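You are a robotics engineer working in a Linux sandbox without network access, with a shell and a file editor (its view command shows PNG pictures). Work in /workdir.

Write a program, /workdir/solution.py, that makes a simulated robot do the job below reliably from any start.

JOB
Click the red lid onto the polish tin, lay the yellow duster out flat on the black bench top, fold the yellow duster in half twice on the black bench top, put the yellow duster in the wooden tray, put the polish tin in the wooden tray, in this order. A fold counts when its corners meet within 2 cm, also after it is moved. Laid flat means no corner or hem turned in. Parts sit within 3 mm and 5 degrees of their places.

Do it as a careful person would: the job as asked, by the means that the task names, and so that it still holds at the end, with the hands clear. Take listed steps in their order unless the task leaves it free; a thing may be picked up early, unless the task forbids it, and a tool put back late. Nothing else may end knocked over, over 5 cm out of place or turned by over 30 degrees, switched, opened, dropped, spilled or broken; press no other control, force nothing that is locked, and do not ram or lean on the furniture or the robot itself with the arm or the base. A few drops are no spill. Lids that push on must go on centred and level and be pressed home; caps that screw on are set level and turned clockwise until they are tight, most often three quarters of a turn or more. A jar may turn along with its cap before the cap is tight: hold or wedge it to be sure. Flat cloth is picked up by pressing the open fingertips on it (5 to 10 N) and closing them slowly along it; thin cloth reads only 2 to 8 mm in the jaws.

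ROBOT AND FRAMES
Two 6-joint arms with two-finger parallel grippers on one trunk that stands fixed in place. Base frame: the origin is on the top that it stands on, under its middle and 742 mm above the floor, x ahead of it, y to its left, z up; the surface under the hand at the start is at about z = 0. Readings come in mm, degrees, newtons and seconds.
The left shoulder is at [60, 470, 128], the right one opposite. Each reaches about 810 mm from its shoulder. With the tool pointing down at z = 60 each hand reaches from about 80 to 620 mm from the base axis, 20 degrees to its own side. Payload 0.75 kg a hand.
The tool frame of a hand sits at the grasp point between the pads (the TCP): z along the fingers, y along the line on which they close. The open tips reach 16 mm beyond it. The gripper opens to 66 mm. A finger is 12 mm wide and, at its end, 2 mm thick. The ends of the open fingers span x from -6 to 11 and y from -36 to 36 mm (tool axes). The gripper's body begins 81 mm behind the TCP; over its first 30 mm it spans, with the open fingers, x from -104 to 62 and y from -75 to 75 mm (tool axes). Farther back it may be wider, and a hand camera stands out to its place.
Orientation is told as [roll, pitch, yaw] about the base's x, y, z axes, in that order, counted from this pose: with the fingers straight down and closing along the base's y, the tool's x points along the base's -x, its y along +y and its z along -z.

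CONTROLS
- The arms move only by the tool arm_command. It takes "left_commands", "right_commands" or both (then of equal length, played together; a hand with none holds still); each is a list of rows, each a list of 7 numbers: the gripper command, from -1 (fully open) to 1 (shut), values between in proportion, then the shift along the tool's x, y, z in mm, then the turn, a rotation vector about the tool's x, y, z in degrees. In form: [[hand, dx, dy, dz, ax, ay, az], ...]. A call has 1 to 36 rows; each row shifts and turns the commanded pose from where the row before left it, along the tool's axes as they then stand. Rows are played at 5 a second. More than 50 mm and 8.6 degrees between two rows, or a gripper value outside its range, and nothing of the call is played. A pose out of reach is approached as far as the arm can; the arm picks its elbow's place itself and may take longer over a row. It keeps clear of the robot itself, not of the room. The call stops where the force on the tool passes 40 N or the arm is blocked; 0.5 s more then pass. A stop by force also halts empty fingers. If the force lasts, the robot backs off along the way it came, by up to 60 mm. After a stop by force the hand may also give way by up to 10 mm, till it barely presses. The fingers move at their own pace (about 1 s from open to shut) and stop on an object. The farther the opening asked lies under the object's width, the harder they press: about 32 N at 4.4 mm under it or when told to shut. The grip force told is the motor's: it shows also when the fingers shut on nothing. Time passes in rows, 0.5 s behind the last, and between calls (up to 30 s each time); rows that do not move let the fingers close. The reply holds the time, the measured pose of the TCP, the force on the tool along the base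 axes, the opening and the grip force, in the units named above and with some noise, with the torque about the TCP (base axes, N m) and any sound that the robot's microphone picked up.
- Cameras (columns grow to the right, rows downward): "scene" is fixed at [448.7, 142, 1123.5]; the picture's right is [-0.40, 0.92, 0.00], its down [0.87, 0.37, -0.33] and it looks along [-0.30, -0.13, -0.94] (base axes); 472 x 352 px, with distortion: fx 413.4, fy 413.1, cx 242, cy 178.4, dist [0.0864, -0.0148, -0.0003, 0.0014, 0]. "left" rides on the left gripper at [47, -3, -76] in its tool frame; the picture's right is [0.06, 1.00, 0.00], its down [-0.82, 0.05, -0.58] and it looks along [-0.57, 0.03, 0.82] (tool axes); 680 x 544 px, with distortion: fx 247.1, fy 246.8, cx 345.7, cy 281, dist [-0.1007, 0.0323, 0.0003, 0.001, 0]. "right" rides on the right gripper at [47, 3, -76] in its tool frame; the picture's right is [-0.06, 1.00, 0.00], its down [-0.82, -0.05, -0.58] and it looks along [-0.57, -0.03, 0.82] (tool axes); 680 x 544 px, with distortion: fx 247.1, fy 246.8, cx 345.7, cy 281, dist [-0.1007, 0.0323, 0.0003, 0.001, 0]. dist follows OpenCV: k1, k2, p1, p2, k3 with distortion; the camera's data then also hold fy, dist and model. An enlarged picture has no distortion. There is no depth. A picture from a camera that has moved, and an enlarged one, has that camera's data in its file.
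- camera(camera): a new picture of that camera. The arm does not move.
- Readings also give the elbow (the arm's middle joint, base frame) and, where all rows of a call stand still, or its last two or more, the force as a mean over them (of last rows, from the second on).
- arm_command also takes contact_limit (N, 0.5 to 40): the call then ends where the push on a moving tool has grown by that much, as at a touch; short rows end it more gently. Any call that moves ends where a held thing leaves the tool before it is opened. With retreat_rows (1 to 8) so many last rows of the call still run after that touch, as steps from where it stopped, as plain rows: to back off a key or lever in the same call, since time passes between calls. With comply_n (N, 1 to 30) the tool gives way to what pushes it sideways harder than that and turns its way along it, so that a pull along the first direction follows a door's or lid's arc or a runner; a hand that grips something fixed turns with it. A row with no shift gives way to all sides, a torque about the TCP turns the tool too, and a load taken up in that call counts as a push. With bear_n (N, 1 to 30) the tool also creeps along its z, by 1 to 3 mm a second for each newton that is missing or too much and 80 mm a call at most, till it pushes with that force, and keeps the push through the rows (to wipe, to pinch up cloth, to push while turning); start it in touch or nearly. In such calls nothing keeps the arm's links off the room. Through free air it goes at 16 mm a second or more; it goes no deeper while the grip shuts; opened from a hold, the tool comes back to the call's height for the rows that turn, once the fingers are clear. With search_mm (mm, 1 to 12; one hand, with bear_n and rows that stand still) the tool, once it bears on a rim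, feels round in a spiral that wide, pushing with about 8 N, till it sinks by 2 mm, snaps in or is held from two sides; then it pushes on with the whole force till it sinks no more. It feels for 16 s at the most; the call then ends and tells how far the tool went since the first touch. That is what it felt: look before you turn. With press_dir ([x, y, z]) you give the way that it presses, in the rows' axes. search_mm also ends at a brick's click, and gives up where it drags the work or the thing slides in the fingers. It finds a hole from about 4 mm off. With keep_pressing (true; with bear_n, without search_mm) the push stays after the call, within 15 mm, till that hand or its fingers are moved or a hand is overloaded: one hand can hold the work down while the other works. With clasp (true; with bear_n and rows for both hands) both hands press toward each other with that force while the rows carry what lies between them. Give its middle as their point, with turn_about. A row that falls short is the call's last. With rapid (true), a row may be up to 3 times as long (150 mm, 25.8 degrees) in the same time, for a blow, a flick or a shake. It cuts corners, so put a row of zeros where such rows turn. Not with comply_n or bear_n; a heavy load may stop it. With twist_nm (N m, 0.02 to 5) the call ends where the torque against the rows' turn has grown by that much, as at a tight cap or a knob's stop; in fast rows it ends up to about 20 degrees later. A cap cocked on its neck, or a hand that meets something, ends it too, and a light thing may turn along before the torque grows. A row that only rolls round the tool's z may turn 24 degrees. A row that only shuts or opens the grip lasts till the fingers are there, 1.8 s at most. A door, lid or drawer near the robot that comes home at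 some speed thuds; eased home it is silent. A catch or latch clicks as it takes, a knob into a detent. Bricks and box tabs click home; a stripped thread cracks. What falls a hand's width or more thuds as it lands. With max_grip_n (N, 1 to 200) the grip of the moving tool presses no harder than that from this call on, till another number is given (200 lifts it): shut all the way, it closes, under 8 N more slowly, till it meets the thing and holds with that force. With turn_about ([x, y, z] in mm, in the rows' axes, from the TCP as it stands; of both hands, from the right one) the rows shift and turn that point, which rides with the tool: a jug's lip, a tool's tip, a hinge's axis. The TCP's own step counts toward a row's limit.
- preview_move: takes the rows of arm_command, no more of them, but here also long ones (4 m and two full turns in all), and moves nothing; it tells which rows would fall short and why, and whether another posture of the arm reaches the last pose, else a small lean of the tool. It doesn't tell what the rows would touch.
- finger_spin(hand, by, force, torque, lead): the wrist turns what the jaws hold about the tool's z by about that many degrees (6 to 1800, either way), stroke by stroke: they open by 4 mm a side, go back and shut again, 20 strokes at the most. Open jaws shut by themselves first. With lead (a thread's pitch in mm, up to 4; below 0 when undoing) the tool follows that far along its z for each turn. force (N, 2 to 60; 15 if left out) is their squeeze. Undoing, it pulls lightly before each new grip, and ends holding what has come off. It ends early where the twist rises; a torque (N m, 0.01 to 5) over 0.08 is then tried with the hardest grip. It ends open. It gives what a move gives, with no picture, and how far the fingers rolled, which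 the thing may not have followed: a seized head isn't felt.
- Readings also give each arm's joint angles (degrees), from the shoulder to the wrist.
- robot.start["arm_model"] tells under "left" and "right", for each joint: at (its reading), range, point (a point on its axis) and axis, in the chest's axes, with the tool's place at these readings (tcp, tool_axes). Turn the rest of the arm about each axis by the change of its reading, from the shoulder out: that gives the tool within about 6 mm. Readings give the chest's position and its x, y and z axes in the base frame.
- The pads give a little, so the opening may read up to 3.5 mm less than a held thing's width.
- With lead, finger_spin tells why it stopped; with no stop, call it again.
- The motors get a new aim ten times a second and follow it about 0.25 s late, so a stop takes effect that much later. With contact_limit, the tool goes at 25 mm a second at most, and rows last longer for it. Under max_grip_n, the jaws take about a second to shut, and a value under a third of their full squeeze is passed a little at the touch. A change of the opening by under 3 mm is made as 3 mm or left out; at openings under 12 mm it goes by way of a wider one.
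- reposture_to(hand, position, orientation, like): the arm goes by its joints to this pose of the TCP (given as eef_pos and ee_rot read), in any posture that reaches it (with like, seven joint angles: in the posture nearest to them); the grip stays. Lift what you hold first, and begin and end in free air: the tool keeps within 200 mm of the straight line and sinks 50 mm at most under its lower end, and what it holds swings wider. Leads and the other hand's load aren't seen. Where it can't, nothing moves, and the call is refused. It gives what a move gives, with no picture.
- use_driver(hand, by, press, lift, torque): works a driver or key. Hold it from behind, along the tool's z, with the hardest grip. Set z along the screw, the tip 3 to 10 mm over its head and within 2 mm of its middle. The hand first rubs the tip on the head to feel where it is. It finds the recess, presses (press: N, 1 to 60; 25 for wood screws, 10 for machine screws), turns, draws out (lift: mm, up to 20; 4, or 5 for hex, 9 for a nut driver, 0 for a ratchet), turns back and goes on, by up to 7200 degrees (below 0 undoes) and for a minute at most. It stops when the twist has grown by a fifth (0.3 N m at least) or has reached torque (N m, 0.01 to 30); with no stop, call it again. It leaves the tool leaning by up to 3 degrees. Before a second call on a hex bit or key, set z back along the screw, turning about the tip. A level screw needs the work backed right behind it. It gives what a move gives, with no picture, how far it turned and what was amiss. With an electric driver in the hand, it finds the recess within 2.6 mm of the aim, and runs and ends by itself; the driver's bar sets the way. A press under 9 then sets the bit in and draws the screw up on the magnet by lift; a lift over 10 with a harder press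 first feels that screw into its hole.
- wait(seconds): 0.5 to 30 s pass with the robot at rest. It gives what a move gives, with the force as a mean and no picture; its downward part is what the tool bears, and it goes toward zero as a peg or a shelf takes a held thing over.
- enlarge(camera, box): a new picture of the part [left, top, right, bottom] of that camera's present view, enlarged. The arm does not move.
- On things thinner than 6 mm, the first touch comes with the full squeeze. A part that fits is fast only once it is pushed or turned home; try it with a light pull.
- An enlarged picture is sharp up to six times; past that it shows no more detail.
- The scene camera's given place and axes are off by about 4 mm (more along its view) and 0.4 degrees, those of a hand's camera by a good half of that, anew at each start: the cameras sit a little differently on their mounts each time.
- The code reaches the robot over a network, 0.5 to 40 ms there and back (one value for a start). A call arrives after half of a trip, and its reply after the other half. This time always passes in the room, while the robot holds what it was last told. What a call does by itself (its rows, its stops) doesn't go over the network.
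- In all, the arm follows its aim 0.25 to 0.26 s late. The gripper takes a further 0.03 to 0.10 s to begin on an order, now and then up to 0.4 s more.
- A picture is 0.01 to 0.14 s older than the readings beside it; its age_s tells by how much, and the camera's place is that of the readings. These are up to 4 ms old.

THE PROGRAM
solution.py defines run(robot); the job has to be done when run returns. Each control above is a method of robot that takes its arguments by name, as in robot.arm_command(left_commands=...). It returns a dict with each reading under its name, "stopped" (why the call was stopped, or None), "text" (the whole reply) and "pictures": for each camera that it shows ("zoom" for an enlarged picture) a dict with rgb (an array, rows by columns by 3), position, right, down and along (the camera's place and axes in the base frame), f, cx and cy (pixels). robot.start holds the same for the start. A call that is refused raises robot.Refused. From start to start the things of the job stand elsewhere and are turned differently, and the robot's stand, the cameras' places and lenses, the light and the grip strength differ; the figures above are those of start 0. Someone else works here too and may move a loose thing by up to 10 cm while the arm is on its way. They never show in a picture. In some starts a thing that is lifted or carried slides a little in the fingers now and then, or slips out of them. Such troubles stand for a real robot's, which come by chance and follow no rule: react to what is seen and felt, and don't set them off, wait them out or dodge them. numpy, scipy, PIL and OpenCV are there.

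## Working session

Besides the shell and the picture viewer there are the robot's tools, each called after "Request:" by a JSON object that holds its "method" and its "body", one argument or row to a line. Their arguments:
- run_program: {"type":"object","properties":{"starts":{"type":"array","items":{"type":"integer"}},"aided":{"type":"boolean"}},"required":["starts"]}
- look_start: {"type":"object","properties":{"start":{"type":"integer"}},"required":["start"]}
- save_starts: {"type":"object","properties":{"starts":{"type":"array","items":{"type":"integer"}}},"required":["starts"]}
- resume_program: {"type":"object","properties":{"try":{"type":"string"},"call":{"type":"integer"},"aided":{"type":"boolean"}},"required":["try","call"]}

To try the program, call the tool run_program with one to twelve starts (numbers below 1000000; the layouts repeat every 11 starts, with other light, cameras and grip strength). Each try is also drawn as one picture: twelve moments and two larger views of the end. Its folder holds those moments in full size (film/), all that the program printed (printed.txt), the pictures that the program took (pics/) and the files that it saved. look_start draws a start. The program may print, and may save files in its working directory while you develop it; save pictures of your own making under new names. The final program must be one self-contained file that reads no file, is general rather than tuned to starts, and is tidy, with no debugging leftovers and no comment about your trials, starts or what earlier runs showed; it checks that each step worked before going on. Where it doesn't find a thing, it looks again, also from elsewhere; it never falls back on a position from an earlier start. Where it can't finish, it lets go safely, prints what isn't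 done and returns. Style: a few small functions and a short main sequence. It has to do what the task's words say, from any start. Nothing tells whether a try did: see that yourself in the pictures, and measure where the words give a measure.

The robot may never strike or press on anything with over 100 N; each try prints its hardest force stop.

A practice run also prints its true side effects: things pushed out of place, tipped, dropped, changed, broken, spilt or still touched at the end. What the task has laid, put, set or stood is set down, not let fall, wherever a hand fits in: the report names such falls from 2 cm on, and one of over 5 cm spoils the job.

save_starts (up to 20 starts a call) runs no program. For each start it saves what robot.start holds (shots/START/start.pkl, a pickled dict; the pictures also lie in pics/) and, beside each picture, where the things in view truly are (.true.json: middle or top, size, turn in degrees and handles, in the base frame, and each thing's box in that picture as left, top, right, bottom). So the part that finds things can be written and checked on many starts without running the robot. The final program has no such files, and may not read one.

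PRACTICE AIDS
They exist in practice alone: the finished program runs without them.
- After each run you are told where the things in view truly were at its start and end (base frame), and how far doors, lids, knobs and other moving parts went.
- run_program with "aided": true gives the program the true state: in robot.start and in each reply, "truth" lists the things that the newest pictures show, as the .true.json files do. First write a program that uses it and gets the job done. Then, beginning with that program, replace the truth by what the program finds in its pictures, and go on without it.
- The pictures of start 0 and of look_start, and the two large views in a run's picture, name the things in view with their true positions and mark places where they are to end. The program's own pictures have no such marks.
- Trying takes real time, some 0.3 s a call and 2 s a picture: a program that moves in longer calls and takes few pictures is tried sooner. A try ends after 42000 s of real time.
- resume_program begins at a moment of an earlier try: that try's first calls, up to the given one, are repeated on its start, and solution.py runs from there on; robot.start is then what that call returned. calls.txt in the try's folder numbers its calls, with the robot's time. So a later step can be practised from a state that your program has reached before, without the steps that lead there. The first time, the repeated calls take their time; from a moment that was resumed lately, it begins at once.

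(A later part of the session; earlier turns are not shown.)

```bash
cd /workdir && cat src/d_setup.py src/e_find.py src/f_tin.py
```

```text
# ---------------------------------------------------------------- getting ready

def side(hand):
    return 1 if hand == "left" else -1


def parked(hand):
    return vec(280, 490 * side(hand), 220), aim(0), WIDEST


def rise(rig, height=130.0):
    """Bring hands that are low straight up."""
    low = {hand: [(at(point, height), rot)] for hand in HANDS for point, rot in [rig.pose(hand)] if point[2] < height - 30}
    for hand, [(point, rot)] in low.items():
        if not reachable(hand, point, rot):
            low[hand] = [(point - 50 * heading(outward(hand, point)), rot)]
    if low:
        rig.move(low)


def park(rig, rest=0):
    rise(rig)
    away = {hand: parked(hand) for hand in HANDS if norm(rig.pose(hand)[0] - parked(hand)[0]) > 20 or rig.opening[hand] < WIDEST}
    if away:
        rig.swing(away, rest=rest)


def tour(rig):
    """Pictures of the free part of the bench, from many postures and with all cameras."""
    s = side(rig.near)
    stops = {rig.near: [(300, 320, 230, 0, 0, 0), (260, 220, 150, -70, 0, 0), (290, 80, 150, -60, 0, 0), (260, 60, 280, 0, 25, 0),
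                        (210, 130, 160, 0, 45, 0), (230, 170, 170, 30, 35, 70), (240, 200, 150, 70, 0, 0), (280, 260, 200, 20, -20, 20)],
             rig.far: [(270, -60, 250, 0, 10, 0), (260, 0, 150, -60, 0, 0), (250, 20, 170, -20, 35, -50), (250, 130, 150, 0, 40, 0),
                       (250, 60, 280, 20, 35, 0), (250, 20, 150, 60, 10, 0), (290, -20, 190, 30, 30, 50)]}
    pictures = [rig.look_at(vec(x, y * s, 0), 130) for x, y in ((250, 30), (250, 250), (120, 150))]
    for hand in stops:
        for x, y, z, yaw, tilt, toward in stops[hand]:
            point = vec(x, y * s, z)
            rig.swing({hand: (point, aim(outward(hand, point) - s * yaw, tilt, outward(hand, point) - s * toward))}, rest=2)
            pictures.append(rig.look(hand))
        rig.swing({hand: parked(hand)})
    return pictures


def calibrate(rig):
    pictures = []
    for _ in range(2):
        pictures += tour(rig)
        rig.calibration, shared = fit_calibration(pictures, vec(220, 130 * side(rig.near)))
        if min(shared.values()) > 100:
            return
    raise Trouble("the cameras do not agree on where the bench is")


def get_ready(rig):
    """The duster is worked on beside the tray: the hand on that side is the near one, the hand on the tray's side the far one."""
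    park(rig, rest=2)
    tray, _ = search(rig, find_tray, "tray")
    rig.near, rig.far = HANDS if tray[1] < 0 else HANDS[::-1]
    park(rig)
    calibrate(rig)


# ---------------------------------------------------------------- finding things

def coloured(picture, hues, saturations, darkest):
    """Mask of a colour, ending where the colour has faded by half."""
    hue, saturation, value = cv2.split(cv2.cvtColor(blur(picture["rgb"], 0.8) / 255, cv2.COLOR_RGB2HSV))
    mask = (hues[0] < wrap(hue)) & (wrap(hue) < hues[1]) & (saturations[0] < saturation) & (saturation <= saturations[1]) & (value > darkest)
    strength = saturation * value * mask
    inner = cv2.erode(np.uint8(mask), disc(2)) > 0
    return inner | (strength > 0.5 * cv2.dilate(strength, disc(2)))


RED, WAX, YELLOW, WOOD = ((-18, 10), (0.3, 1), 0.1), ((20, 56), (0.33, 1), 0.16), ((26, 60), (0.56, 1), 0.16), ((22, 52), (0.2, 0.62), 0.42)
Round = namedtuple("Round", "name colour radius low top")  # the coloured part, a disc from height `low` to `top`
LID, TIN = Round("red lid", RED, 28.3, 1, 12.5), Round("polish tin", WAX, 23.3, 34, 35)
CLOSED_TIN = Round("closed tin", RED, 28.3, 27, 38.5)
LOOSE_LID = Round("lid on the tin", RED, 28.3, 33, 44)
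HELD_LID_RADIUS = 27.9
TRAY = vec(320, 240)


def fit_round(picture, pixels, thing):
    """Middle and radius of the upright disc with this outline, and the share of the outline that fits it."""
    upper, lower = (on_level(picture, pixels, z)[:, :2] for z in (thing.top, thing.low))
    grain = norm(at(upper.mean(0), thing.top) - picture["position"]) / picture["f"]

    def misfit(circle):
        share = np.clip(((circle[:2] - upper) * (lower - upper)).sum(1) / (norm(lower - upper) ** 2 + 1e-9), 0, 1)
        return norm(upper + share[:, None] * (lower - upper) - circle[:2]) - circle[2] + grain / 2

    fit = least_squares(misfit, [*upper.mean(0), thing.radius], loss="cauchy", f_scale=grain)
    return at(fit.x, thing.top), fit.x[2], np.mean(np.abs(fit.fun) < 0.5 + grain)


def find_round(picture, thing, slack=0.18, least=0.7):
    """The middle of the thing's top and its radius, if the picture shows it whole."""
    found = []
    for patch in patches(cv2.morphologyEx(np.uint8(coloured(picture, *thing.colour)), cv2.MORPH_OPEN, disc(1)), 50):
        pixels = outline(patch)
        spread = np.ptp(on_level(picture, pixels, thing.top), axis=0)[:2] / (2 * thing.radius)
        if 0.6 < spread.min() and spread.max() < 1.6:
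            middle, radius, share = fit_round(picture, pixels, thing)
            around = project(picture, [middle + 2 * thing.radius * heading(angle) for angle in range(0, 360, 15)])
            bright = cv2.remap(picture["rgb"].max(2), np.float32(around)[None], None, cv2.INTER_NEAREST)
            distinct = thing.colour is RED or np.median(bright) < 140
            if abs(radius / thing.radius - 1) < slack and share > least and distinct and -230 < middle[0] < 560:
                found.append((share, middle, radius))
    return max(found, key=lambda entry: entry[0])[1:] if found else None


def find_tray(picture):
    """The middle of the tray and the bearing of its length."""
    grid = Map((200, 0), 600, 4)
    light = coloured(picture, *WOOD) + 0.7 * coloured(picture, *YELLOW)
    wood, dark = grid.draw(picture, np.float32(light.clip(0, 1)), np.float32(picture["rgb"].max(2) < 110), z=20)
    offsets = np.abs(np.stack([Map((0, 0), 242, 4).places @ turn(angle * Z) for angle in range(0, 180, 2)])[..., :2]) - TRAY / 2
    best = 0.55, None
    for angle, beyond in zip(range(0, 180, 2), offsets.max(-1)):
        inside, around = np.float32(beyond < 0), np.float32((beyond > 6) & (beyond < 30))
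        score = cv2.filter2D(wood, -1, inside / inside.sum()) * np.sqrt(np.abs(cv2.filter2D(dark, -1, around / around.sum())))
        if score.max() > best[0]:
            best = score.max(), (grid.place(np.unravel_index(score.argmax(), score.shape)[::-1]) + vec(2, 2, 0), angle)
    return best[1]


def yellow(picture):
    """Mask of the duster's colour, without the duller and redder shade of wood."""
    mask = coloured(picture, *YELLOW)
    hue, saturation, _ = cv2.split(cv2.cvtColor(blur(picture["rgb"], 0.8) / 255, cv2.COLOR_RGB2HSV))
    return mask & (hue * saturation > 0.67 * np.percentile(np.append((hue * saturation)[mask], 0), 70))


def find_duster(picture, z=3.0):
    """The outline of the duster, as points on the level z."""
    for patch in patches(cv2.morphologyEx(np.uint8(yellow(picture)), cv2.MORPH_OPEN, disc(1)), 100)[:3]:
        points = on_level(picture, outline(patch), z)
        if 3500 < area(points) < 130000 and -260 < points[:, 0].mean() < 580:
            return points
    return None


def area(points):
    return cv2.contourArea(np.float32(points[:, :2]))


def depth(points, spot):
    """How far a spot lies inside an outline."""
    return cv2.pointPolygonTest(np.float32(points[:, :2]), (float(spot[0]), float(spot[1])), True)


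def search(rig, finder, what):
    """What the finder makes of the first picture that shows it: from the scene camera, then from the hands, moved about."""
    for x, y, yaw in ((None,) * 3, (250, 170, 0), (130, 560, 0), (330, 330, 90), (120, 200, -90)):
        if x is not None:
            rise(rig)
            points = {hand: vec(x, y * side(hand), 260) for hand in HANDS}
            rig.swing({hand: (point, aim(outward(hand, point) + yaw * side(hand))) for hand, point in points.items()}, rest=3)
        for camera in ("scene", *HANDS):
            found = finder(rig.look(camera))
            if found is not None:
                return found
    raise Trouble(f"the {what} is nowhere to be seen")


# ---------------------------------------------------------------- the tin

def facing(hand, point):
    return aim(outward(hand, point))


def sight(rig, hand, thing, place=None):
    """Hover over a round thing till the hand's camera has it right below. The middle of its top."""
    for _ in range(6):
        if place is None:
            park(rig)
            place = search(rig, lambda picture: find_round(picture, thing), thing.name)[0]
        hover = at(place, thing.top + 60), facing(hand, place), WIDEST
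        if norm(rig.pose(hand)[0] - hover[0]) > 90 or norm((rig.pose(hand)[0] - place)[:2]) > 20:
            rise(rig)
            rig.swing({hand: (at(place, 130), *hover[1:])})
        rig.move({hand: [hover]}, pace=25, ease=True, rest=2)
        found = find_round(rig.look(hand), thing, 0.1, 0.6)
        if found and norm(found[0] - place) < 15:
            return found[0]
        place = found and found[0]
    raise Trouble(f"the {thing.name} cannot be made out from above")


def holds_round(rig, hand):
    return 50 < rig.width(hand) < 61


def take(rig, hand, thing, height, place=None):
    """Close the fingers round a thing, their tips at this height. The middle of its top."""
    for _ in range(4):
        place = sight(rig, hand, thing, place)
        above, down = [tipped(at(place, z), facing(hand, place)) for z in (thing.top + 8, height)]
        rig.move({hand: [above]}, pace=20, ease=True)
        rig.settle({hand: above}, 1.5, 5)
        rig.move({hand: [down]}, pace=8)
        if rig.settle({hand: down}, 2.5, 2):
            rig.grip([hand], 0)
            if holds_round(rig, hand):
                return place
            rig.grip([hand], WIDEST)
    raise Trouble(f"the {thing.name} cannot be grasped")


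def carry(rig, hand, goal):
    """Lift what the hand holds to the height of a pose, and take it over there. True if it is still held."""
    point, rot = rig.pose(hand)
    rig.move({hand: [(at(point, goal[0][2]), rot)]}, pace=15)
    if holds_round(rig, hand):
        rig.move({hand: [goal]}, pace=30, rest=2)
    return holds_round(rig, hand)


def set_down(rig, hand, spot, height):
    """Carry what the hand holds with the fingertips at `height`, lower them to a spot and let go."""
    if carry(rig, hand, tipped(at(spot, height), aim(0))):
        rig.move({hand: [tipped(spot, aim(0))]}, pace=8, ease=True)
        rig.grip([hand], WIDEST)


def lid_in_hand(rig, hand, picture, held):
    """The middle of the held lid's top in the tool's axes, starting from a guess."""
    point, rot = rig.pose(hand)
    top = (point + rot @ held)[2]
    found = find_round(picture, LID._replace(low=top - 11.5, top=top), least=0.5)
    if found is None:
        return held
    return rot.T @ (picture["position"] + (found[0] - picture["position"]) * HELD_LID_RADIUS / found[1] - point)


def seat_lid(rig, hand, tin, held):
    """Lower the held lid onto the tin. True if it went over the neck rather than landing on the rim."""
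    rot = facing(hand, tin)
    high, over, entering, down = [(at(tin, top) - rot @ held, rot) for top in (64, 53, 46.5, 41.5)]
    rig.move({hand: [high, over]}, pace=18)
    rig.settle({hand: over}, 0.9, 8)
    rig.move({hand: [entering]}, pace=3)
    rig.move({hand: [down]}, pace=3)
    return holds_round(rig, hand) and rig.pose(hand)[0][2] < down[0][2] + 2.1


def lay_lid_aside(rig, hand, tin):
    """Put the held lid on the bench beside the tin."""
    set_down(rig, hand, at(tin + 110 * unit(at(vec(260, 300 * side(hand), 0) - tin, 0)), 2), 55)


def put_lid_on(rig, hand, miss):
    """Take the lid and set it on the tin; where that fails, try again so far off the middle. True if it sits there."""
    tin = sight(rig, hand, TIN)
    lid = take(rig, hand, LID, 3.0)
    point, rot = rig.pose(hand)
    held = rot.T @ (lid - point) * vec(1, 0, 1)
    offsets = [0 * miss, miss, -miss]
    for _ in range(6):
        if not offsets or not carry(rig, hand, tipped(at(tin + 56 * heading(outward(hand, tin)), 62), facing(hand, tin))):
            break
        picture = rig.look(hand)
        found = find_round(picture, TIN)
        expected, tin = tin, (found or search(rig, lambda view: find_round(view, TIN), TIN.name))[0]
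        if found and norm(tin - expected) < 8 and seat_lid(rig, hand, tin + offsets.pop(0), lid_in_hand(rig, hand, picture, held)):
            rig.grip([hand], WIDEST)
            return True
    if holds_round(rig, hand):
        lay_lid_aside(rig, hand, tin)
    return False


def clicked(rig):
    return "snap" in rig.heard or "click" in rig.heard


def press_lid(rig, hand):
    """Press on the middle of the lid with the shut fingers, unless it sits askew. True if it clicked."""
    lid = sight(rig, hand, CLOSED_TIN, at(rig.pose(hand)[0], CLOSED_TIN.top))
    over = *tipped(lid + 6 * Z, facing(hand, lid)), 0.0
    rig.move({hand: [(*raised(over, 15), 0.0)]}, pace=10, rest=2)
    rig.settle({hand: over}, 2)
    for force in (5, 14, 22, 30):
        rig.grip([hand], 0, 5, bear_n=force)
        if clicked(rig) or fingertips(rig.pose(hand))[2] > lid[2] + 5.5:
            break
    rig.lift([hand], 60)
    return clicked(rig)


def close_tin(rig):
    hand, rig.heard = rig.near, ""
    for attempt in range(6):
        if put_lid_on(rig, hand, 1.6 * heading(67 * attempt)):
            if press_lid(rig, hand) or press_lid(rig, hand):
                return
            lay_lid_aside(rig, hand, take(rig, hand, LOOSE_LID, 35.0, at(rig.pose(hand)[0], LOOSE_LID.top)))
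    raise Trouble("the lid has not clicked")


def find_tin(rig):
    park(rig)
    return search(rig, lambda picture: find_round(picture, CLOSED_TIN), CLOSED_TIN.name)[0]


def move_tin(rig, hand, place, goal, lift):
    """Stand the closed tin at a goal, lifting it by so much on the way."""
    take(rig, hand, CLOSED_TIN, 16.0, place)
    set_down(rig, hand, goal + 15 * Z, 16 + lift)


def clear_bench(rig):
    """Stand the tin out of the duster's way."""
    for _ in range(5):
        tin = find_tin(rig)
        if tin[1] * side(rig.near) > 490:
            return
        move_tin(rig, rig.near, tin, vec(280, 540 * side(rig.near), 0), 12)
    raise Trouble("the tin is still in the duster's way")
```

```bash
cd /workdir && cat src/g_shape.py src/h_handle.py
```

```text
# ---------------------------------------------------------------- the duster's shape

SIDE = 314.0  # the duster's side
Edge = namedtuple("Edge", "worth a b length")  # a stretch of the outline, counter-clockwise from a to b
Corner = namedtuple("Corner", "place out tip short sharp")  # where it belongs, its way out, the outline's tip there and its state


def evened(points):
    """An outline made counter-clockwise and smooth, with a point every 2 mm."""
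    points = gaussian_filter1d(points[::1 if cv2.contourArea(np.float32(points[:, :2]), True) > 0 else -1], 1.0, axis=0, mode="wrap")
    way = np.r_[0, np.cumsum(norm(np.diff(points, axis=0)))]
    return np.column_stack([np.interp(np.arange(0, way[-1], 2), way, column) for column in (points * vec(1, 1, 0)).T])


def survey(rig, z=3.0):
    """With the hands out of the way, the duster's outline."""
    park(rig, rest=2)
    rough = search(rig, lambda picture: find_duster(picture, z), "duster")
    middle, radius = cv2.minEnclosingCircle(np.float32(rough[:, :2]))
    points = find_duster(rig.look_at(at(middle, 0), radius + 35), z)
    return evened(rough if points is None or area(points) < 0.6 * area(rough) else points)


def undisturbed(rig):
    """Whether the scene camera shows no duster where its last picture showed bare bench."""
    before = rig.scene
    bare = cv2.erode(np.uint8((before["rgb"].max(2) < 140) & ~coloured(before, *YELLOW)), disc(2)) > 0
    return (coloured(rig.look("scene"), *YELLOW) & bare).sum() < 150


def cover(points):
    """The share of the whole duster's area that an outline holds."""
    return area(points) / SIDE ** 2


def bends(points, reach):
    """How far the outline turns at each point, seen over so many mm to either side."""
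    before, after = points - np.roll(points, reach // 2, 0), np.roll(points, -reach // 2, 0) - points
    return wrap(bearing(after.T) - bearing(before.T))


def kinks(points):
    """The numbers of the points at which the outline turns, and how much each looks like a corner of the duster."""
    bend = bends(points, 16)
    found = np.flatnonzero((np.abs(bend) == maximum_filter1d(np.abs(bend), 13, mode="wrap")) & (np.abs(bend) > 22))
    legs = np.minimum(*(norm(points[np.roll(found, step)] - points[found]) for step in (1, -1)))
    square = np.interp(bends(points, 40)[found], (52, 78, 95, 135), (0, 1, 1, 0))
    return found, square * np.interp(bend[found], (40, 68), (0, 1)) * np.interp(legs, (30, 80), (0.6, 1))


def edge_along(stretch, likeness):
    """A stretch of the outline, worth the more the longer and straighter it is and the more its ends look like corners."""
    a, b = stretch[0], stretch[-1]
    length = norm(b - a)
    wave = np.abs((stretch - a) @ np.cross(unit(b - a), Z)).max()
    if length > SIDE + 14:
        a, b = (a, a + (b - a) * 280 / length) if likeness[0] > likeness[1] else (b + (a - b) * 280 / length, b)
        likeness, length = [0.5 * max(likeness), 0], 280
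    whole = min(likeness) > 0.4 and length > SIDE - 30
    worth = length / SIDE * (0.2 + sum(likeness)) * (0.15 + np.exp(-(wave / (8 + 0.04 * length)) ** 2))
    return Edge(worth, a, b, min(length + 10, SIDE - 3) if whole else length)


def edges(points):
    """The stretches between kinks of the outline that two hands can take."""
    found, likeness = kinks(points)
    stretches = {(i, j): np.roll(points, -found[i], 0)[:(found[j] - found[i]) % len(points) + 1] for i, j in permutations(range(len(found)), 2)}
    return [edge_along(stretch, likeness[list(ends)]) for ends, stretch in stretches.items()
            if norm(stretch[-1] - stretch[0]) > max(135, 1.5 * len(stretch))]


def frame(points):
    """The corners of the smallest rectangle round an outline."""
    return np.column_stack([cv2.boxPoints(cv2.minAreaRect(np.float32(points[:, :2]))), np.zeros(4)])


def corners(points):
    """The four points of a roughly rectangular outline that reach farthest into the corners of its frame."""
    box = frame(points)
    ways = unit(box - np.roll(box, 1, 0)) + unit(box - np.roll(box, -1, 0))
    return points[(points @ ways.T).argmax(0)]


def by_hand(rig, quad):
    """The corners of a rectangle in pairs, by the hand on whose side they lie."""
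    return dict(zip((rig.far, rig.near), np.split(quad[np.argsort(quad[:, 1] * side(rig.near))], 2)))


def sides(quad):
    return norm(quad - np.roll(quad, 1, 0))


def squared(points):
    """The points at which the straightened sides of a roughly rectangular outline meet."""
    quad, lines = corners(points), []
    for a, b in zip(quad, np.roll(quad, 1, 0)):
        along, aside = (points - a) @ (b - a) / norm(b - a) ** 2, (points - a) @ np.cross(unit(b - a), Z)
        dx, dy, x, y = cv2.fitLine(np.float32(points[(abs(along - 0.5) < 0.36) & (abs(aside) < 50), :2]), cv2.DIST_HUBER, 0, 0.01, 0.01)[:, 0]
        lines.append(np.cross(vec(x, y, 1), vec(x + dx, y + dy, 1)))
    meetings = np.cross(lines, np.roll(lines, 1, 0))
    return meetings / meetings[:, 2:] - Z


def whole_square(points):
    """The corners of the whole duster, laid over a nearly flat outline. The tip of one that is turned in is not sharp."""
    quad, bend, found = squared(points), bends(points, 20), []
    angle = np.degrees(np.angle((((quad - quad.mean(0)) @ [1, 1j, 0]) ** 4).sum())) / 4
    for out in map(heading, angle + np.arange(0, 360, 90)):
        place = quad.mean(0) + SIDE / np.sqrt(2) * out
        k = (points @ out - 100 * (np.abs((points - place) @ np.cross(out, Z)) > 16)).argmax()
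        found.append(Corner(place, out, points[k], (place - points[k]) @ out, bend[k] > 56))
    return found


def flaw(corner):
    return max(corner.short, 0) + 10 * (not corner.sharp)


def flawed_sides(points):
    """The sides of a nearly flat duster, worth the more the more their corners need opening."""
    square = whole_square(points)
    return [Edge(1 + (flaw(a) + flaw(b)) / 15, a.place, b.place, SIDE - 3) for a, b in zip(square, square[1:] + square[:1])]


def is_flat(points, slack=0):
    """Whether the outline is the whole square, with no corner or hem missing."""
    return cover(points) > 0.965 and sides(squared(points)).min() > SIDE - 14 and max(map(flaw, whole_square(points))) < 15 + slack


def is_folded(points, length, width, slack=0):
    """Whether the outline fills a rectangle no larger than well met corners make it."""
    excess = np.sort(sides(frame(points))[:2]) - (width, length)
    return np.abs(excess).max() < 14 + slack and excess.sum() < 16.5 + slack and area(points) > (0.9 - slack / 200) * length * width


# ---------------------------------------------------------------- handling the duster

FRONT = 394.0  # no fingertip presses farther ahead than this
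BACK, LANE = 76.0, 26.0  # the duster is laid out ahead of x = BACK, from LANE beside the trunk's middle outward
FOOT = 192.0, 342.0  # no fingertip slides behind this x and beyond this y, where the arms stand
OVERHANG, ROCK = 80.0, 3.0  # how far held corners are let down beyond the bench's front; how far a pressing hand is rolled
FOUR_LAYERS = 2.85, 5.6  # the jaws read less with only two layers in them, and more where a wad props them open
# `thickness` is the least that the near hand's jaws must read, `wad` the most that any jaws may.
Pinch = namedtuple("Pinch", "opening force slant thickness wad", defaults=[0, 0, np.inf])
# An edge or crease, known by its middle and the way it faces, is lifted, turned by `twist` and laid down along that way.
# So much cloth is `hanging` from it; that first meets the bench at `touch` and is drawn on by `drag`; the hands `tilt` back.
Drape = namedtuple("Drape", "middle facing twist touch hanging drag tilt", defaults=[0])


def pinch_spot(points, target, closing, opening, margin):
    """The spot nearest to a target at which both open fingertips are on the cloth; None if there is none near."""
    grid = Map(target, 90, 1)
    cloth = cv2.fillPoly(np.zeros((grid.size,) * 2, np.uint8), [np.int32(grid.cell(points).round())], 1)
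    room = cv2.distanceTransform(cloth * (grid.places[..., 0] < FRONT + margin), cv2.DIST_L2, 3)
    free = np.ones(room.shape, bool)
    for offset in [a * heading(closing) + b * heading(closing + 90) for a in (-opening / 2 - 2, opening / 2 + 2) for b in (-6, 6)]:
        free &= cv2.warpAffine(room, np.column_stack([np.eye(2), -offset[:2]]), room.shape) > margin
    spots = grid.places[free]
    return spots[norm(spots - target).argmin()] if len(spots) and norm(spots - target).min() < 55 else None


def holds_cloth(rig, hand):
    return rig.width(hand) > 0.4


def hover(rig, poses, opening, within=2.5):
    """Bring the opened fingers to just above their poses."""
    above = {hand: backed(pose, 90) for hand, pose in poses.items()}
    rig.swing({hand: (point - 25 * heading(outward(hand, point)) * (not reachable(hand, point, rot)), rot, opening) for hand, (point, rot) in above.items()})
    rig.move({hand: [backed(pose, 40), raised(pose, 12)] for hand, pose in poses.items()}, pace=20, ease=True)
    rig.settle({hand: raised(pose, 11) for hand, pose in poses.items()}, within)


def pressing(rig, hands, force, slant=0):
    """The options of a call in which hands that lean alike press downward."""
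    down = turn(slant * Y) @ -np.mean([rig.read_pose(hand)[1][2] for hand in hands], 0)
    return {"bear_n": force, "press_dir": down.tolist()}


def rock(rig, angles, press):
    """Roll pressing hands about the middle of their fingertips, so that one tip bears more. The heights of those middles."""
    paths = {}
    for hand, angle in angles.items():
        pose = rig.pose(hand)
        paths[hand] = [pose] + [tipped(fingertips(pose), turn(angle * unit(np.cross(pose[1][:, 1], Z))) @ pose[1])] * 2
    rig.nudge(paths, keep_pressing=True, **press)
    return vec(*(fingertips(rig.pose(hand))[2] for hand in angles))


def press_and_shut(rig, draws, pinch):
    """Press the open fingers down, rock them to feel at which roll both tips bear alike, and shut them as the hands are drawn aside."""
    press = pressing(rig, draws, pinch.force, pinch.slant)
    rig.grip(draws, pinch.opening, 5, keep_pressing=True, **press)
    one, another = (rock(rig, dict.fromkeys(draws, angle), press) for angle in (ROCK, -2 * ROCK))
    rock(rig, dict(zip(draws, ROCK - np.clip(np.degrees((one - another) / (pinch.opening + 2)), -ROCK, ROCK))), press)
    steps = ((0, 1), (0.25, 1), (0.45, 0.8), (0.65, 0.6), (0.85, 0.4), (1, 0), (1, 0))
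    rig.nudge({hand: [(point + way * draw, rot, width * pinch.opening) for way, width in steps]
               for hand, draw in draws.items() for point, rot in [rig.pose(hand)]}, **press)
    if pinch.force > 15:
        rig.grip(draws, 0, 6, **{**press, "bear_n": 4})


def shut_higher(rig, hands):
    """Free the jaws of a wad at their very tips, and shut them on the cloth that stands up above it."""
    rig.move({hand: [(*pose, width), (*raised(pose, 6), width), (*raised(pose, 6), 0.0)]
              for hand in hands for pose, width in [(rig.pose(hand), rig.width(hand) + 6)]}, pace=4, rest=3)


def pinch_up(rig, poses, pinch, middle=None):
    """From just above, pinch the cloth and lift it a little. True if every hand holds.

    So as not to drag the cloth, a fingertip that is nearer to its middle is kept still: the hand moves inward as the fingers shut.
    Where the near hand has missed an open layer, it smooths the cloth out again by opening, and pinches once more.
    """
    rig.move({hand: [raised(pose, 3)] for hand, pose in poses.items()}, pace=8)
    middle = np.mean([point for point, _ in poses.values()], 0) if middle is None else middle
    draws = {hand: np.clip((middle - point) @ rot[:, 1] / (0.7 * norm(middle - point) + 1), -1, 1) * rot[:, 1] * pinch.opening / 2
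             for hand, (point, rot) in poses.items()}
    alike = np.ptp([rot[2] for _, rot in poses.values()], axis=0).max() < 0.3
    for group in [draws] if alike else [{hand: draw} for hand, draw in draws.items()]:
        press_and_shut(rig, group, pinch)
    for _ in range(2):
        if propped := [hand for hand in poses if rig.width(hand) > pinch.wad]:
            shut_higher(rig, propped)
    rig.lift(poses)
    for wider in (5, 10):
        if rig.width(rig.near) < pinch.thickness:
            rig.lift(poses, -18)
            press_and_shut(rig, {rig.near: np.zeros(3)}, pinch._replace(opening=pinch.opening + wider))
            rig.lift(poses)
    return all(holds_cloth(rig, hand) for hand in poses)


def let_go(rig, hands, opening=50):
    rig.grip(hands, opening)
    rig.move({hand: [backed(rig.pose(hand), 70)] for hand in hands}, pace=25)


def follow(rig, paths, pace, rest=0):
    """Move through the poses; where the cloth leaves a hand on the way, go on to the last of them."""
    if not rig.move(paths, pace, rest=rest):
        rig.move({hand: path[-1:] for hand, path in paths.items()}, pace, rest=rest)


def trail(rig, hand, start, end):
    """Hang the held duster from one place, draw it down along the bench to another and let go."""
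    point, rot = rig.pose(hand)
    up = [at(point, 130), *np.linspace(at(point, 200), start, 5)[1:]]
    tips = [*up, *np.linspace(start, at(end, 18), 9)[1:]]
    roll = wrap(bearing(-rot[:, 0]) - outward(hand, point))
    poses = [reaching(hand, tip, outward(hand, tip) + roll * 0.6 ** k) for k, tip in enumerate(tips)]
    if rig.move({hand: [pose for pose in poses[:len(up)] if pose]}, pace=40, rest=5) and holds_cloth(rig, hand):
        rig.move({hand: [pose for pose in poses[len(up):] if pose]}, pace=30)
    let_go(rig, [hand])


def stations(drape):
    """On the way up and down: the edge's middle, its twist, how steeply the cloth hangs from it and the hands' share of the tilt."""
    way, length = turn(drape.twist * Z) @ drape.facing, drape.hanging
    top, end = drape.touch - 15 * way, length + drape.drag
    up = [(at(drape.middle + share * (top - drape.middle), height * (length + 24)), share * drape.twist, slope, 0)
          for share, height, slope in ((0, 0.25, 0), (0.1, 0.6, 60), (0.3, 0.9, 90), (0.55, 1, 90), (0.8, 1, 90), (1, 1, 90))]
    falls = [(22, length - 12, 90, 0.2), (22 + 0.35 * length, 0.8 * length, 75, 0.4)]
    if length < SIDE and drape.drag < 100:
        falls += [(0.86 * length, 0.44 * length, 50, 0.8), (length + 5, 22, 20, 1), (length + 25, 12, 0, 1), (end, 12, 0, 1)]
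    else:
        falls += [(0.72 * end, 0.44 * length, 50, 0.8), (end - 22, 30, 20, 1), (end, 13, 0, 1)]
    down = [(at(drape.touch + ahead * way, z), drape.twist, slope, tilt) for ahead, z, slope, tilt in falls]
    return up, down


def plan_hand(hand, drape, spot, closing, yaw, opening, stretch, lean=0):
    """The poses in which a hand pinches, rises, lays down and leaves; None if it cannot."""
    line = np.cross(drape.facing, Z)
    line *= np.sign(line @ (spot - drape.middle))
    gather = 0.375 * opening * np.abs(np.array([line, drape.facing]) @ heading(closing))
    aside, behind = (spot - drape.middle) @ line - gather[0] + stretch, gather[1] - (spot - drape.middle) @ drape.facing
    up, down = stations(drape)
    away = [(down[-1][0] + turn(drape.twist * Z) @ (ahead * gather[1] / (0.375 * opening) * drape.facing) + z * Z, drape.twist, 0, tilt)
            for ahead, z, tilt in ((11, 0, 0.6), (23, 0, 0.2), (30, 18, 0), (30, 75, 0))]
    poses = [reaching(hand, spot, yaw, (yaw, yaw + 180), range(lean, 48, 2), (drape.middle + gather[0] * line, line))]
    for middle, twist, slope, tilt in up + down + away:
        if poses[-1] is None:
            break
        out, way = (turn(twist * Z) @ v for v in (line, drape.facing))
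        tip = middle + aside * out - behind * (np.cos(np.radians(slope)) * way + np.sin(np.radians(slope)) * Z)
        towards = [bearing(-out), *(outward(hand, tip) + vec(0, -35, 35)), bearing(-tip)]
        poses.append(first(reaching(hand, tip, yaw + twist + slack, towards, range(lean, 64, 4), (middle, out), tilt * drape.tilt * np.cross(Z, way))
                           for slack in (0, -20, 20)))
    if poses[-1] is None or np.abs(np.diff([inverse(hand, *pose) for pose in poses], axis=0)).max() > 90:
        return None
    return poses[0], poses[1:1 + len(up)], poses[1 + len(up):-4], [(*pose, width) for pose, width in zip(poses[-4:], (30, 60, 60, 60))]


def yaws_for(hand, spot, closing):
    """Both ways of closing the fingers along a bearing, the easier first."""
    return sorted((closing + 90, closing - 90), key=lambda yaw: abs(wrap(yaw - outward(hand, spot))))


def first(options, shunned=lambda option: False):
    """The first option that is there, a shunned one only if there is no other."""
    spare = None
    for option in filter(None, options):
        if not shunned(option):
            return option
        spare = spare or option
    return spare


def lay_down(rig, plan):
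    """Lift the pinched cloth, let it hang, lay it down and leave it."""
    follow(rig, {hand: poses[1] for hand, poses in plan.items()}, 35, rest=3)
    follow(rig, {hand: poses[2] for hand, poses in plan.items()}, 24)
    rig.move({hand: poses[3] for hand, poses in plan.items()}, pace=16)
```

```bash
cd /workdir && cat src/i_flatten.py src/j_fold.py
```

```text
# ---------------------------------------------------------------- laying the duster out

PATIENCE = 1400.0  # after so many seconds the duster is not laid out any more


def fetch(rig, points, height):
    """Grab the heap where it is nearest to the free bench and draw it out there. Where the hand has left it."""
    hand, s = rig.near, side(rig.near)
    inner = min(20, 0.2 * np.sqrt(area(points)))
    spots = [spot for spot in Map(points.mean(0), 200, 5).places.reshape(-1, 3) if depth(points, spot) > inner]
    spot = min(spots, key=lambda spot: abs(spot[0] - 230) + 0.3 * abs(spot[1] - 200 * s) + 5 * max(0, 150 - norm(spot + 25 * X)))
    yaw, toward = (0, -140 * s) if spot[0] < 30 else (outward(hand, spot),) * 2
    pose = first(pose for lean in range(24, 60, 4) for pose in [tipped(at(spot, height), aim(yaw, lean, toward))] if reachable(hand, *pose))
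    if pose is None:
        raise Trouble("the duster is out of reach")
    porch = vec(np.clip(spot[0], 80, 400), 230 * s, 220), aim(bearing(-pose[1][:, 0]))
    rig.swing({hand: porch})
    rig.move({hand: [backed(pose, 130)]})
    if undisturbed(rig):
        rig.move({hand: [pose]}, pace=25)
        rig.grip([hand], 0)
    rig.move({hand: [backed(pose, 130), raised(porch, 110)]}, pace=35)
    if rig.opening[hand] == 0 and holds_cloth(rig, hand):
        trail(rig, hand, vec(240, 400 * s, 380), vec(240, 10 * s, 0))
    return vec(240, 10 * s, 0)


def draw_out(rig, points, held, pinch, skip):
    """Hang the duster from a corner, or else from the tip farthest from where it was last held. Where the hand has left it."""
    hand, s = rig.near, side(rig.near)
    found, likeness = kinks(points)
    worth = norm(points[found] - held) * (0.3 + likeness) * (bends(points, 16)[found] > 0)
    poses = (reaching(hand, spot, yaw, (yaw, yaw + 180), range(0, 48, 2))
             for tip in points[found[np.roll(np.argsort(-worth), -skip)]]
             for closing in bearing(points[norm(points - tip) < 45].mean(0) - tip) + vec(0, 45, -45)
             for spot in [pinch_spot(points, tip, closing, pinch.opening, 2)] if spot is not None
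             for yaw in yaws_for(hand, spot, closing)[:1])
    pose = first(poses)
    if pose is None:
        return fetch(rig, points, 6)
    hover(rig, {hand: pose}, pinch.opening)
    if not pinch_up(rig, {hand: pose}, pinch):
        let_go(rig, [hand])
        return held
    trail(rig, hand, vec(135, -10 * s, 425), vec(360, 410 * s, 0))
    return vec(360, 410 * s, 0)


def sheet_drape(rig, edge, way, overhang):
    """How the duster is lifted by an edge and laid down along a way.

    Backward its tail is drawn up over the bench's front. Forward the held corners may be let go beyond it, where they hang out.
    """
    outside = unit(np.cross(edge.b - edge.a, Z))
    head, drag = (BACK, 70) if way[0] < 0 else (BACK + SIDE + overhang, 24 + overhang)
    touch = vec(head, (LANE + edge.length / 2) * side(rig.near), 0) - (SIDE + drag) * way
    return Drape((edge.a + edge.b) / 2, outside, wrap(bearing(way) - bearing(outside)), touch, SIDE, drag)


def choices(rig, points, laid, repeats):
    """Each edge with each way of laying it down and their worth, the best first.

    A short edge that was held last is seldom a hem, and a turned-in hem stays in as long as it runs along the way.
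    Only a duster that is nearly open keeps enough weight on the bench to hang over its front.
    """
    found, nearly = [], cover(points) > 0.78
    for edge in flawed_sides(points) if cover(points) > 0.97 else edges(points):
        for way, weight in ((-X, 0.3 if nearly else 1.0), (X, 1.0)):
            drape = sheet_drape(rig, edge, way, OVERHANG * nearly)
            weight *= np.interp(edge.length, (270, 300), (0.35, 0.8)) if drape.facing @ laid > 0.85 else 1
            weight *= 0.75 ** repeats if abs(drape.twist) < 45 else 1
            found += [(edge.worth * weight, edge, drape)] * int(abs(drape.twist) < 125)
    return sorted(found, key=lambda choice: -choice[0])


def awkward(poses):
    """Whether a hand would have to pinch leaning at the back of the bench, where its hold is least sure."""
    point, rot = poses[0]
    return point[0] < 155 and rot[2, 2] > -0.945


def plan_sheet(rig, points, edge, drape, opening, margin):
    """The poses of both hands, which close along the corners' diagonals where they can; None if that is out of reach."""
    ends = sorted((edge.a, edge.b), key=lambda end: side(rig.near) * (turn(drape.twist * Z) @ end)[1])
    plan = {}
    for hand, end in zip((rig.far, rig.near), ends):
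        options = (plan_hand(hand, drape, spot, closing, yaw, opening, 1 + (edge.length - norm(edge.b - edge.a)) / 2)
                   for slant in (45, 65, 90, -45, 0)
                   for closing in [bearing(drape.facing) + slant * np.sign(np.cross(drape.facing, end - drape.middle)[2])]
                   for spot in [pinch_spot(points, points[norm(points - end).argmin()], closing, opening, margin)] if spot is not None
                   for yaw in yaws_for(hand, spot, closing))
        plan[hand] = first(options, awkward)
        if plan[hand] is None:
            return None
    return plan, drape


def lift_and_lay(rig, plan, pinch):
    """Pinch the cloth with both hands and lay it down as planned. True if both held."""
    poses = {hand: plan[hand][0] for hand in HANDS}
    hover(rig, poses, pinch.opening, 1.5)
    if undisturbed(rig) and pinch_up(rig, poses, pinch):
        lay_down(rig, plan)
        return True
    let_go(rig, HANDS)
    return False


def pull(hand, points, tip, way, fence):
    """The pose in which the shut fingers press just inside a tip of the outline, and the way; None if they cannot draw it so."""
    spot = tip + 10 * unit(points[norm(points - tip) < 16].mean(0) - tip)
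    if spot[0] > FRONT or any(x < FOOT[0] and abs(y) > FOOT[1] for x, y, _ in np.linspace(spot, spot + way, 20)):
        return None
    poses = (touching(spot, aim(yaw, lean)) for lean in sorted(range(-48, 49, 6), key=abs) for yaw in outward(hand, spot + way) + vec(0, 45, -45, 90, -90))
    return first(((point, rot), way) for point, rot in poses
                 if all(has_room(p, rot, fence) and reachable(hand, p, rot) for p in (point, point + way, point - 60 * rot[:, 2])))


def corner_pulls(points):
    """For each hand, the pull on its corner that lies farthest short of its place; none unless all four tips show."""
    square, found = whole_square(points), {}
    middle = np.mean([corner.place for corner in square], 0)
    if all(corner.sharp and norm(corner.place - corner.tip) < 55 for corner in square):
        for corner in sorted(square, key=flaw):
            hand = "left" if corner.out[1] > 0 else "right"
            option = corner.short > 10 and pull(hand, points, corner.tip, corner.place - corner.tip + 8 * corner.out, (middle, side(hand) * Y))
            found.update({hand: option} if option else {})
    return found


def tail_pulls(rig, points):
    """The pulls on the rear corners that bring the duster back from over the bench's front, and square to it."""
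    tips = {hand: points[(points @ (side(hand) * Y - X)).argmax()] for hand in HANDS}
    span, middle, s = tips["left"] - tips["right"], sum(tips.values()) / 2, side(rig.near)
    spread = 3 + (norm(span) - span[1]) / 2
    inward = -s * max(0, s * tips[rig.near][1] + spread + 8 - FOOT[1])
    found = {hand: pull(hand, points, tip, vec(BACK - 10 - tip[0], inward + spread * side(hand), 0), (middle, side(hand) * Y)) for hand, tip in tips.items()}
    if span[1] < 170 or abs(span[0]) > 0.45 * span[1] or not all(found.values()):
        tips = {rig.near: points[points[:, 0].argmin()]}
        found = {hand: pull(hand, points, tip, vec(max(BACK - 10 - tip[0], -110), 0, 0), None) for hand, tip in tips.items()}
    return found if all(found.values()) and max(tip[0] for tip in tips.values()) > BACK + 6 else {}


def tug(rig, pulls):
    """Press the shut fingers on tips of the duster and draw these along the bench."""
    hover(rig, {hand: pose for hand, (pose, _) in pulls.items()}, 0.0, 1.5)
    if undisturbed(rig):
        rig.move({hand: [raised(pose, 2)] for hand, (pose, _) in pulls.items()}, pace=8)
        shares = np.r_[0, 0, 0, np.linspace(0, 1, 4 + int(max(norm(way) for _, way in pulls.values()) / 12))]
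        rig.nudge({hand: [(point + share * way, rot) for share in shares] for hand, ((point, rot), way) in pulls.items()}, **pressing(rig, pulls, 4))
    rig.lift(pulls, 60)


def bring_over(rig, points):
    """Pinch the duster where it lies on the tray's side, and draw it out on the free bench."""
    hand, s = rig.far, side(rig.near)
    spots = Map(points.mean(0), 80, 8).places.reshape(-1, 3)
    spot = max(spots, key=lambda spot: depth(points, spot))
    pose = reaching(hand, at(spot, FLOOR), outward(hand, spot))
    if pose is None:
        raise Trouble("the duster is out of reach")
    hover(rig, {hand: raised(pose, 30)}, 56, 6)
    if undisturbed(rig) and pinch_up(rig, {hand: pose}, Pinch(56, 12)):
        trail(rig, hand, vec(260, -30 * s, 340), vec(260, 170 * s, 0))
    else:
        let_go(rig, [hand])


def slides(rig, points, done):
    """The pulls along the bench that the duster needs before it is judged, given how many it has had since it was lifted."""
    pulls = tail_pulls(rig, points) if done < 1 + (cover(points) > 0.7) and points[:, 0].max() > FRONT + 7 else {}
    return pulls or (corner_pulls(points) if done < 3 and cover(points) > 0.9 else {})


def lay_out(rig):
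    """Hang the duster from ever better tips and edges till it lies flat. Its outline."""
    held, laid, drawn, misses, repeats, slid = np.zeros(3), np.zeros(3), False, 0, 0, 0
    for number in count():
        points = survey(rig)
        pulls = slides(rig, points, slid) if number else {}
        slid = (slid + 1) * bool(pulls)
        if pulls:
            tug(rig, pulls)
            continue
        if number and is_flat(points):
            return points
        if rig.reading["time_s"] > PATIENCE:
            raise Trouble("the time for laying the duster out is up")
        if points[:, 1].mean() * side(rig.far) > 60:
            bring_over(rig, points)
            continue
        if not 60 < points[:, 0].mean() < 400:
            held, laid, drawn = fetch(rig, survey(rig, 20), 15 - 4 * (number % 3)), np.zeros(3), False
            continue
        pinch = Pinch(48 + 3 * (misses % 4), 11 + 2 * (misses % 3))
        least = 0.03 if drawn or cover(points) > 0.6 else 0.3 if cover(points) > 0.33 else np.inf
        plans = (plan_sheet(rig, points, edge, drape, pinch.opening, 5 + 2 * (misses % 4))
                 for worth, edge, drape in choices(rig, points, laid, repeats)[misses // 3:][:8] if worth > least)
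        found = first(plans, lambda option: misses and any(map(awkward, option[0].values())))
        if found is None:
            before, held = held, draw_out(rig, points, held, pinch, misses // 2)
            laid, drawn, misses, repeats = np.zeros(3), held is not before, (misses + 1) * (held is before), 0
        elif lift_and_lay(rig, found[0], pinch):
            laid = turn(found[1].twist * Z) @ found[1].facing
            held, drawn, misses, repeats = found[1].touch + SIDE * laid, False, 0, (repeats + 1) * (abs(found[1].twist) < 45)
        else:
            misses += 1


# ---------------------------------------------------------------- folding the duster

def fold(rig, ends, insets, way, crease, drag, pinch, lean=0, stretch=0, tilt=0):
    """Pinch the cloth's middle line near both ends (far hand first), lift it so that the halves hang together, and lay them along a way.

    The crease comes to lie at the given place, once the loose ends have been drawn straight over a length `drag`.
    """
    line = unit(ends[1] - ends[0])
    ahead = np.cross(line, Z) * np.sign(np.cross(line, Z) @ (way + 0.5 * X))
    drape = Drape(sum(ends) / 2, ahead, wrap(bearing(way) - bearing(ahead)), crease - (SIDE / 2 + drag) * way, SIDE / 2, drag)
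    spots = {rig.far: ends[0] + insets[0] * line, rig.near: ends[1] - insets[1] * line}
    plan = {hand: first(plan_hand(hand, drape._replace(tilt=share * tilt), spot, bearing(ahead), yaw, pinch.opening, stretch, lean)
                        for share in (1, 0.5, 0) for yaw in yaws_for(hand, spot, bearing(ahead))) for hand, spot in spots.items()}
    return all(plan.values()) and lift_and_lay(rig, plan, pinch)


def crossings(points, spot, line):
    """Where a line through a spot inside the outline enters and leaves it."""
    ahead, close = (points - spot) @ line, np.abs((points - spot) @ np.cross(line, Z)) < 25
    return [spot + np.median(ahead[close & (ahead * sign > 0)]) * line for sign in (-1, 1)]


def fold_once(rig, points):
    """Fold the flat duster into a strip whose crease faces the tray."""
    s, pairs = side(rig.near), by_hand(rig, squared(points))
    middle, line = sum(pairs.values()).mean(0) / 2, unit(pairs[rig.near].mean(0) - pairs[rig.far].mean(0))
    return fold(rig, crossings(points, middle, line), (9, 9), -s * Y, vec(BACK + SIDE / 2, 13 * s, 0), 50, Pinch(47, 10), tilt=28)


def fold_again(rig, points):
    """Fold the strip into a square whose new crease faces the robot. The middle line stands square on the strip's open edge."""
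    s, (a, b) = side(rig.near), by_hand(rig, corners(points))[rig.near]
    line = unit(np.cross(a - b, Z)) * np.sign(np.cross(a - b, Z)[1] * s)
    ends = crossings(points, (a + b) / 2 - SIDE / 4 * line, line)
    return fold(rig, ends, (10, 14), -X, vec(170, 68 * s, 0), 165, Pinch(46, 21, 28, thickness=FOUR_LAYERS[0]), lean=30, stretch=-4, tilt=12)


def is_strip(points, slack=0):
    return is_folded(points, SIDE, SIDE / 2, slack)


def is_packet(points, slack=0):
    return is_folded(points, SIDE / 2, SIDE / 2, slack)


def fold_twice(rig, points):
    """Make both folds, trying again where a pinch has left the duster as it was. Its outline, or None if a fold went wrong."""
    for step, before, after in ((fold_once, is_flat, is_strip), (fold_again, is_strip, is_packet)):
        for _ in range(4):
            step(rig, points)
            points = survey(rig, 6)
            if not before(points, 12):
                break
        if not after(points):
            return None
    return points
```

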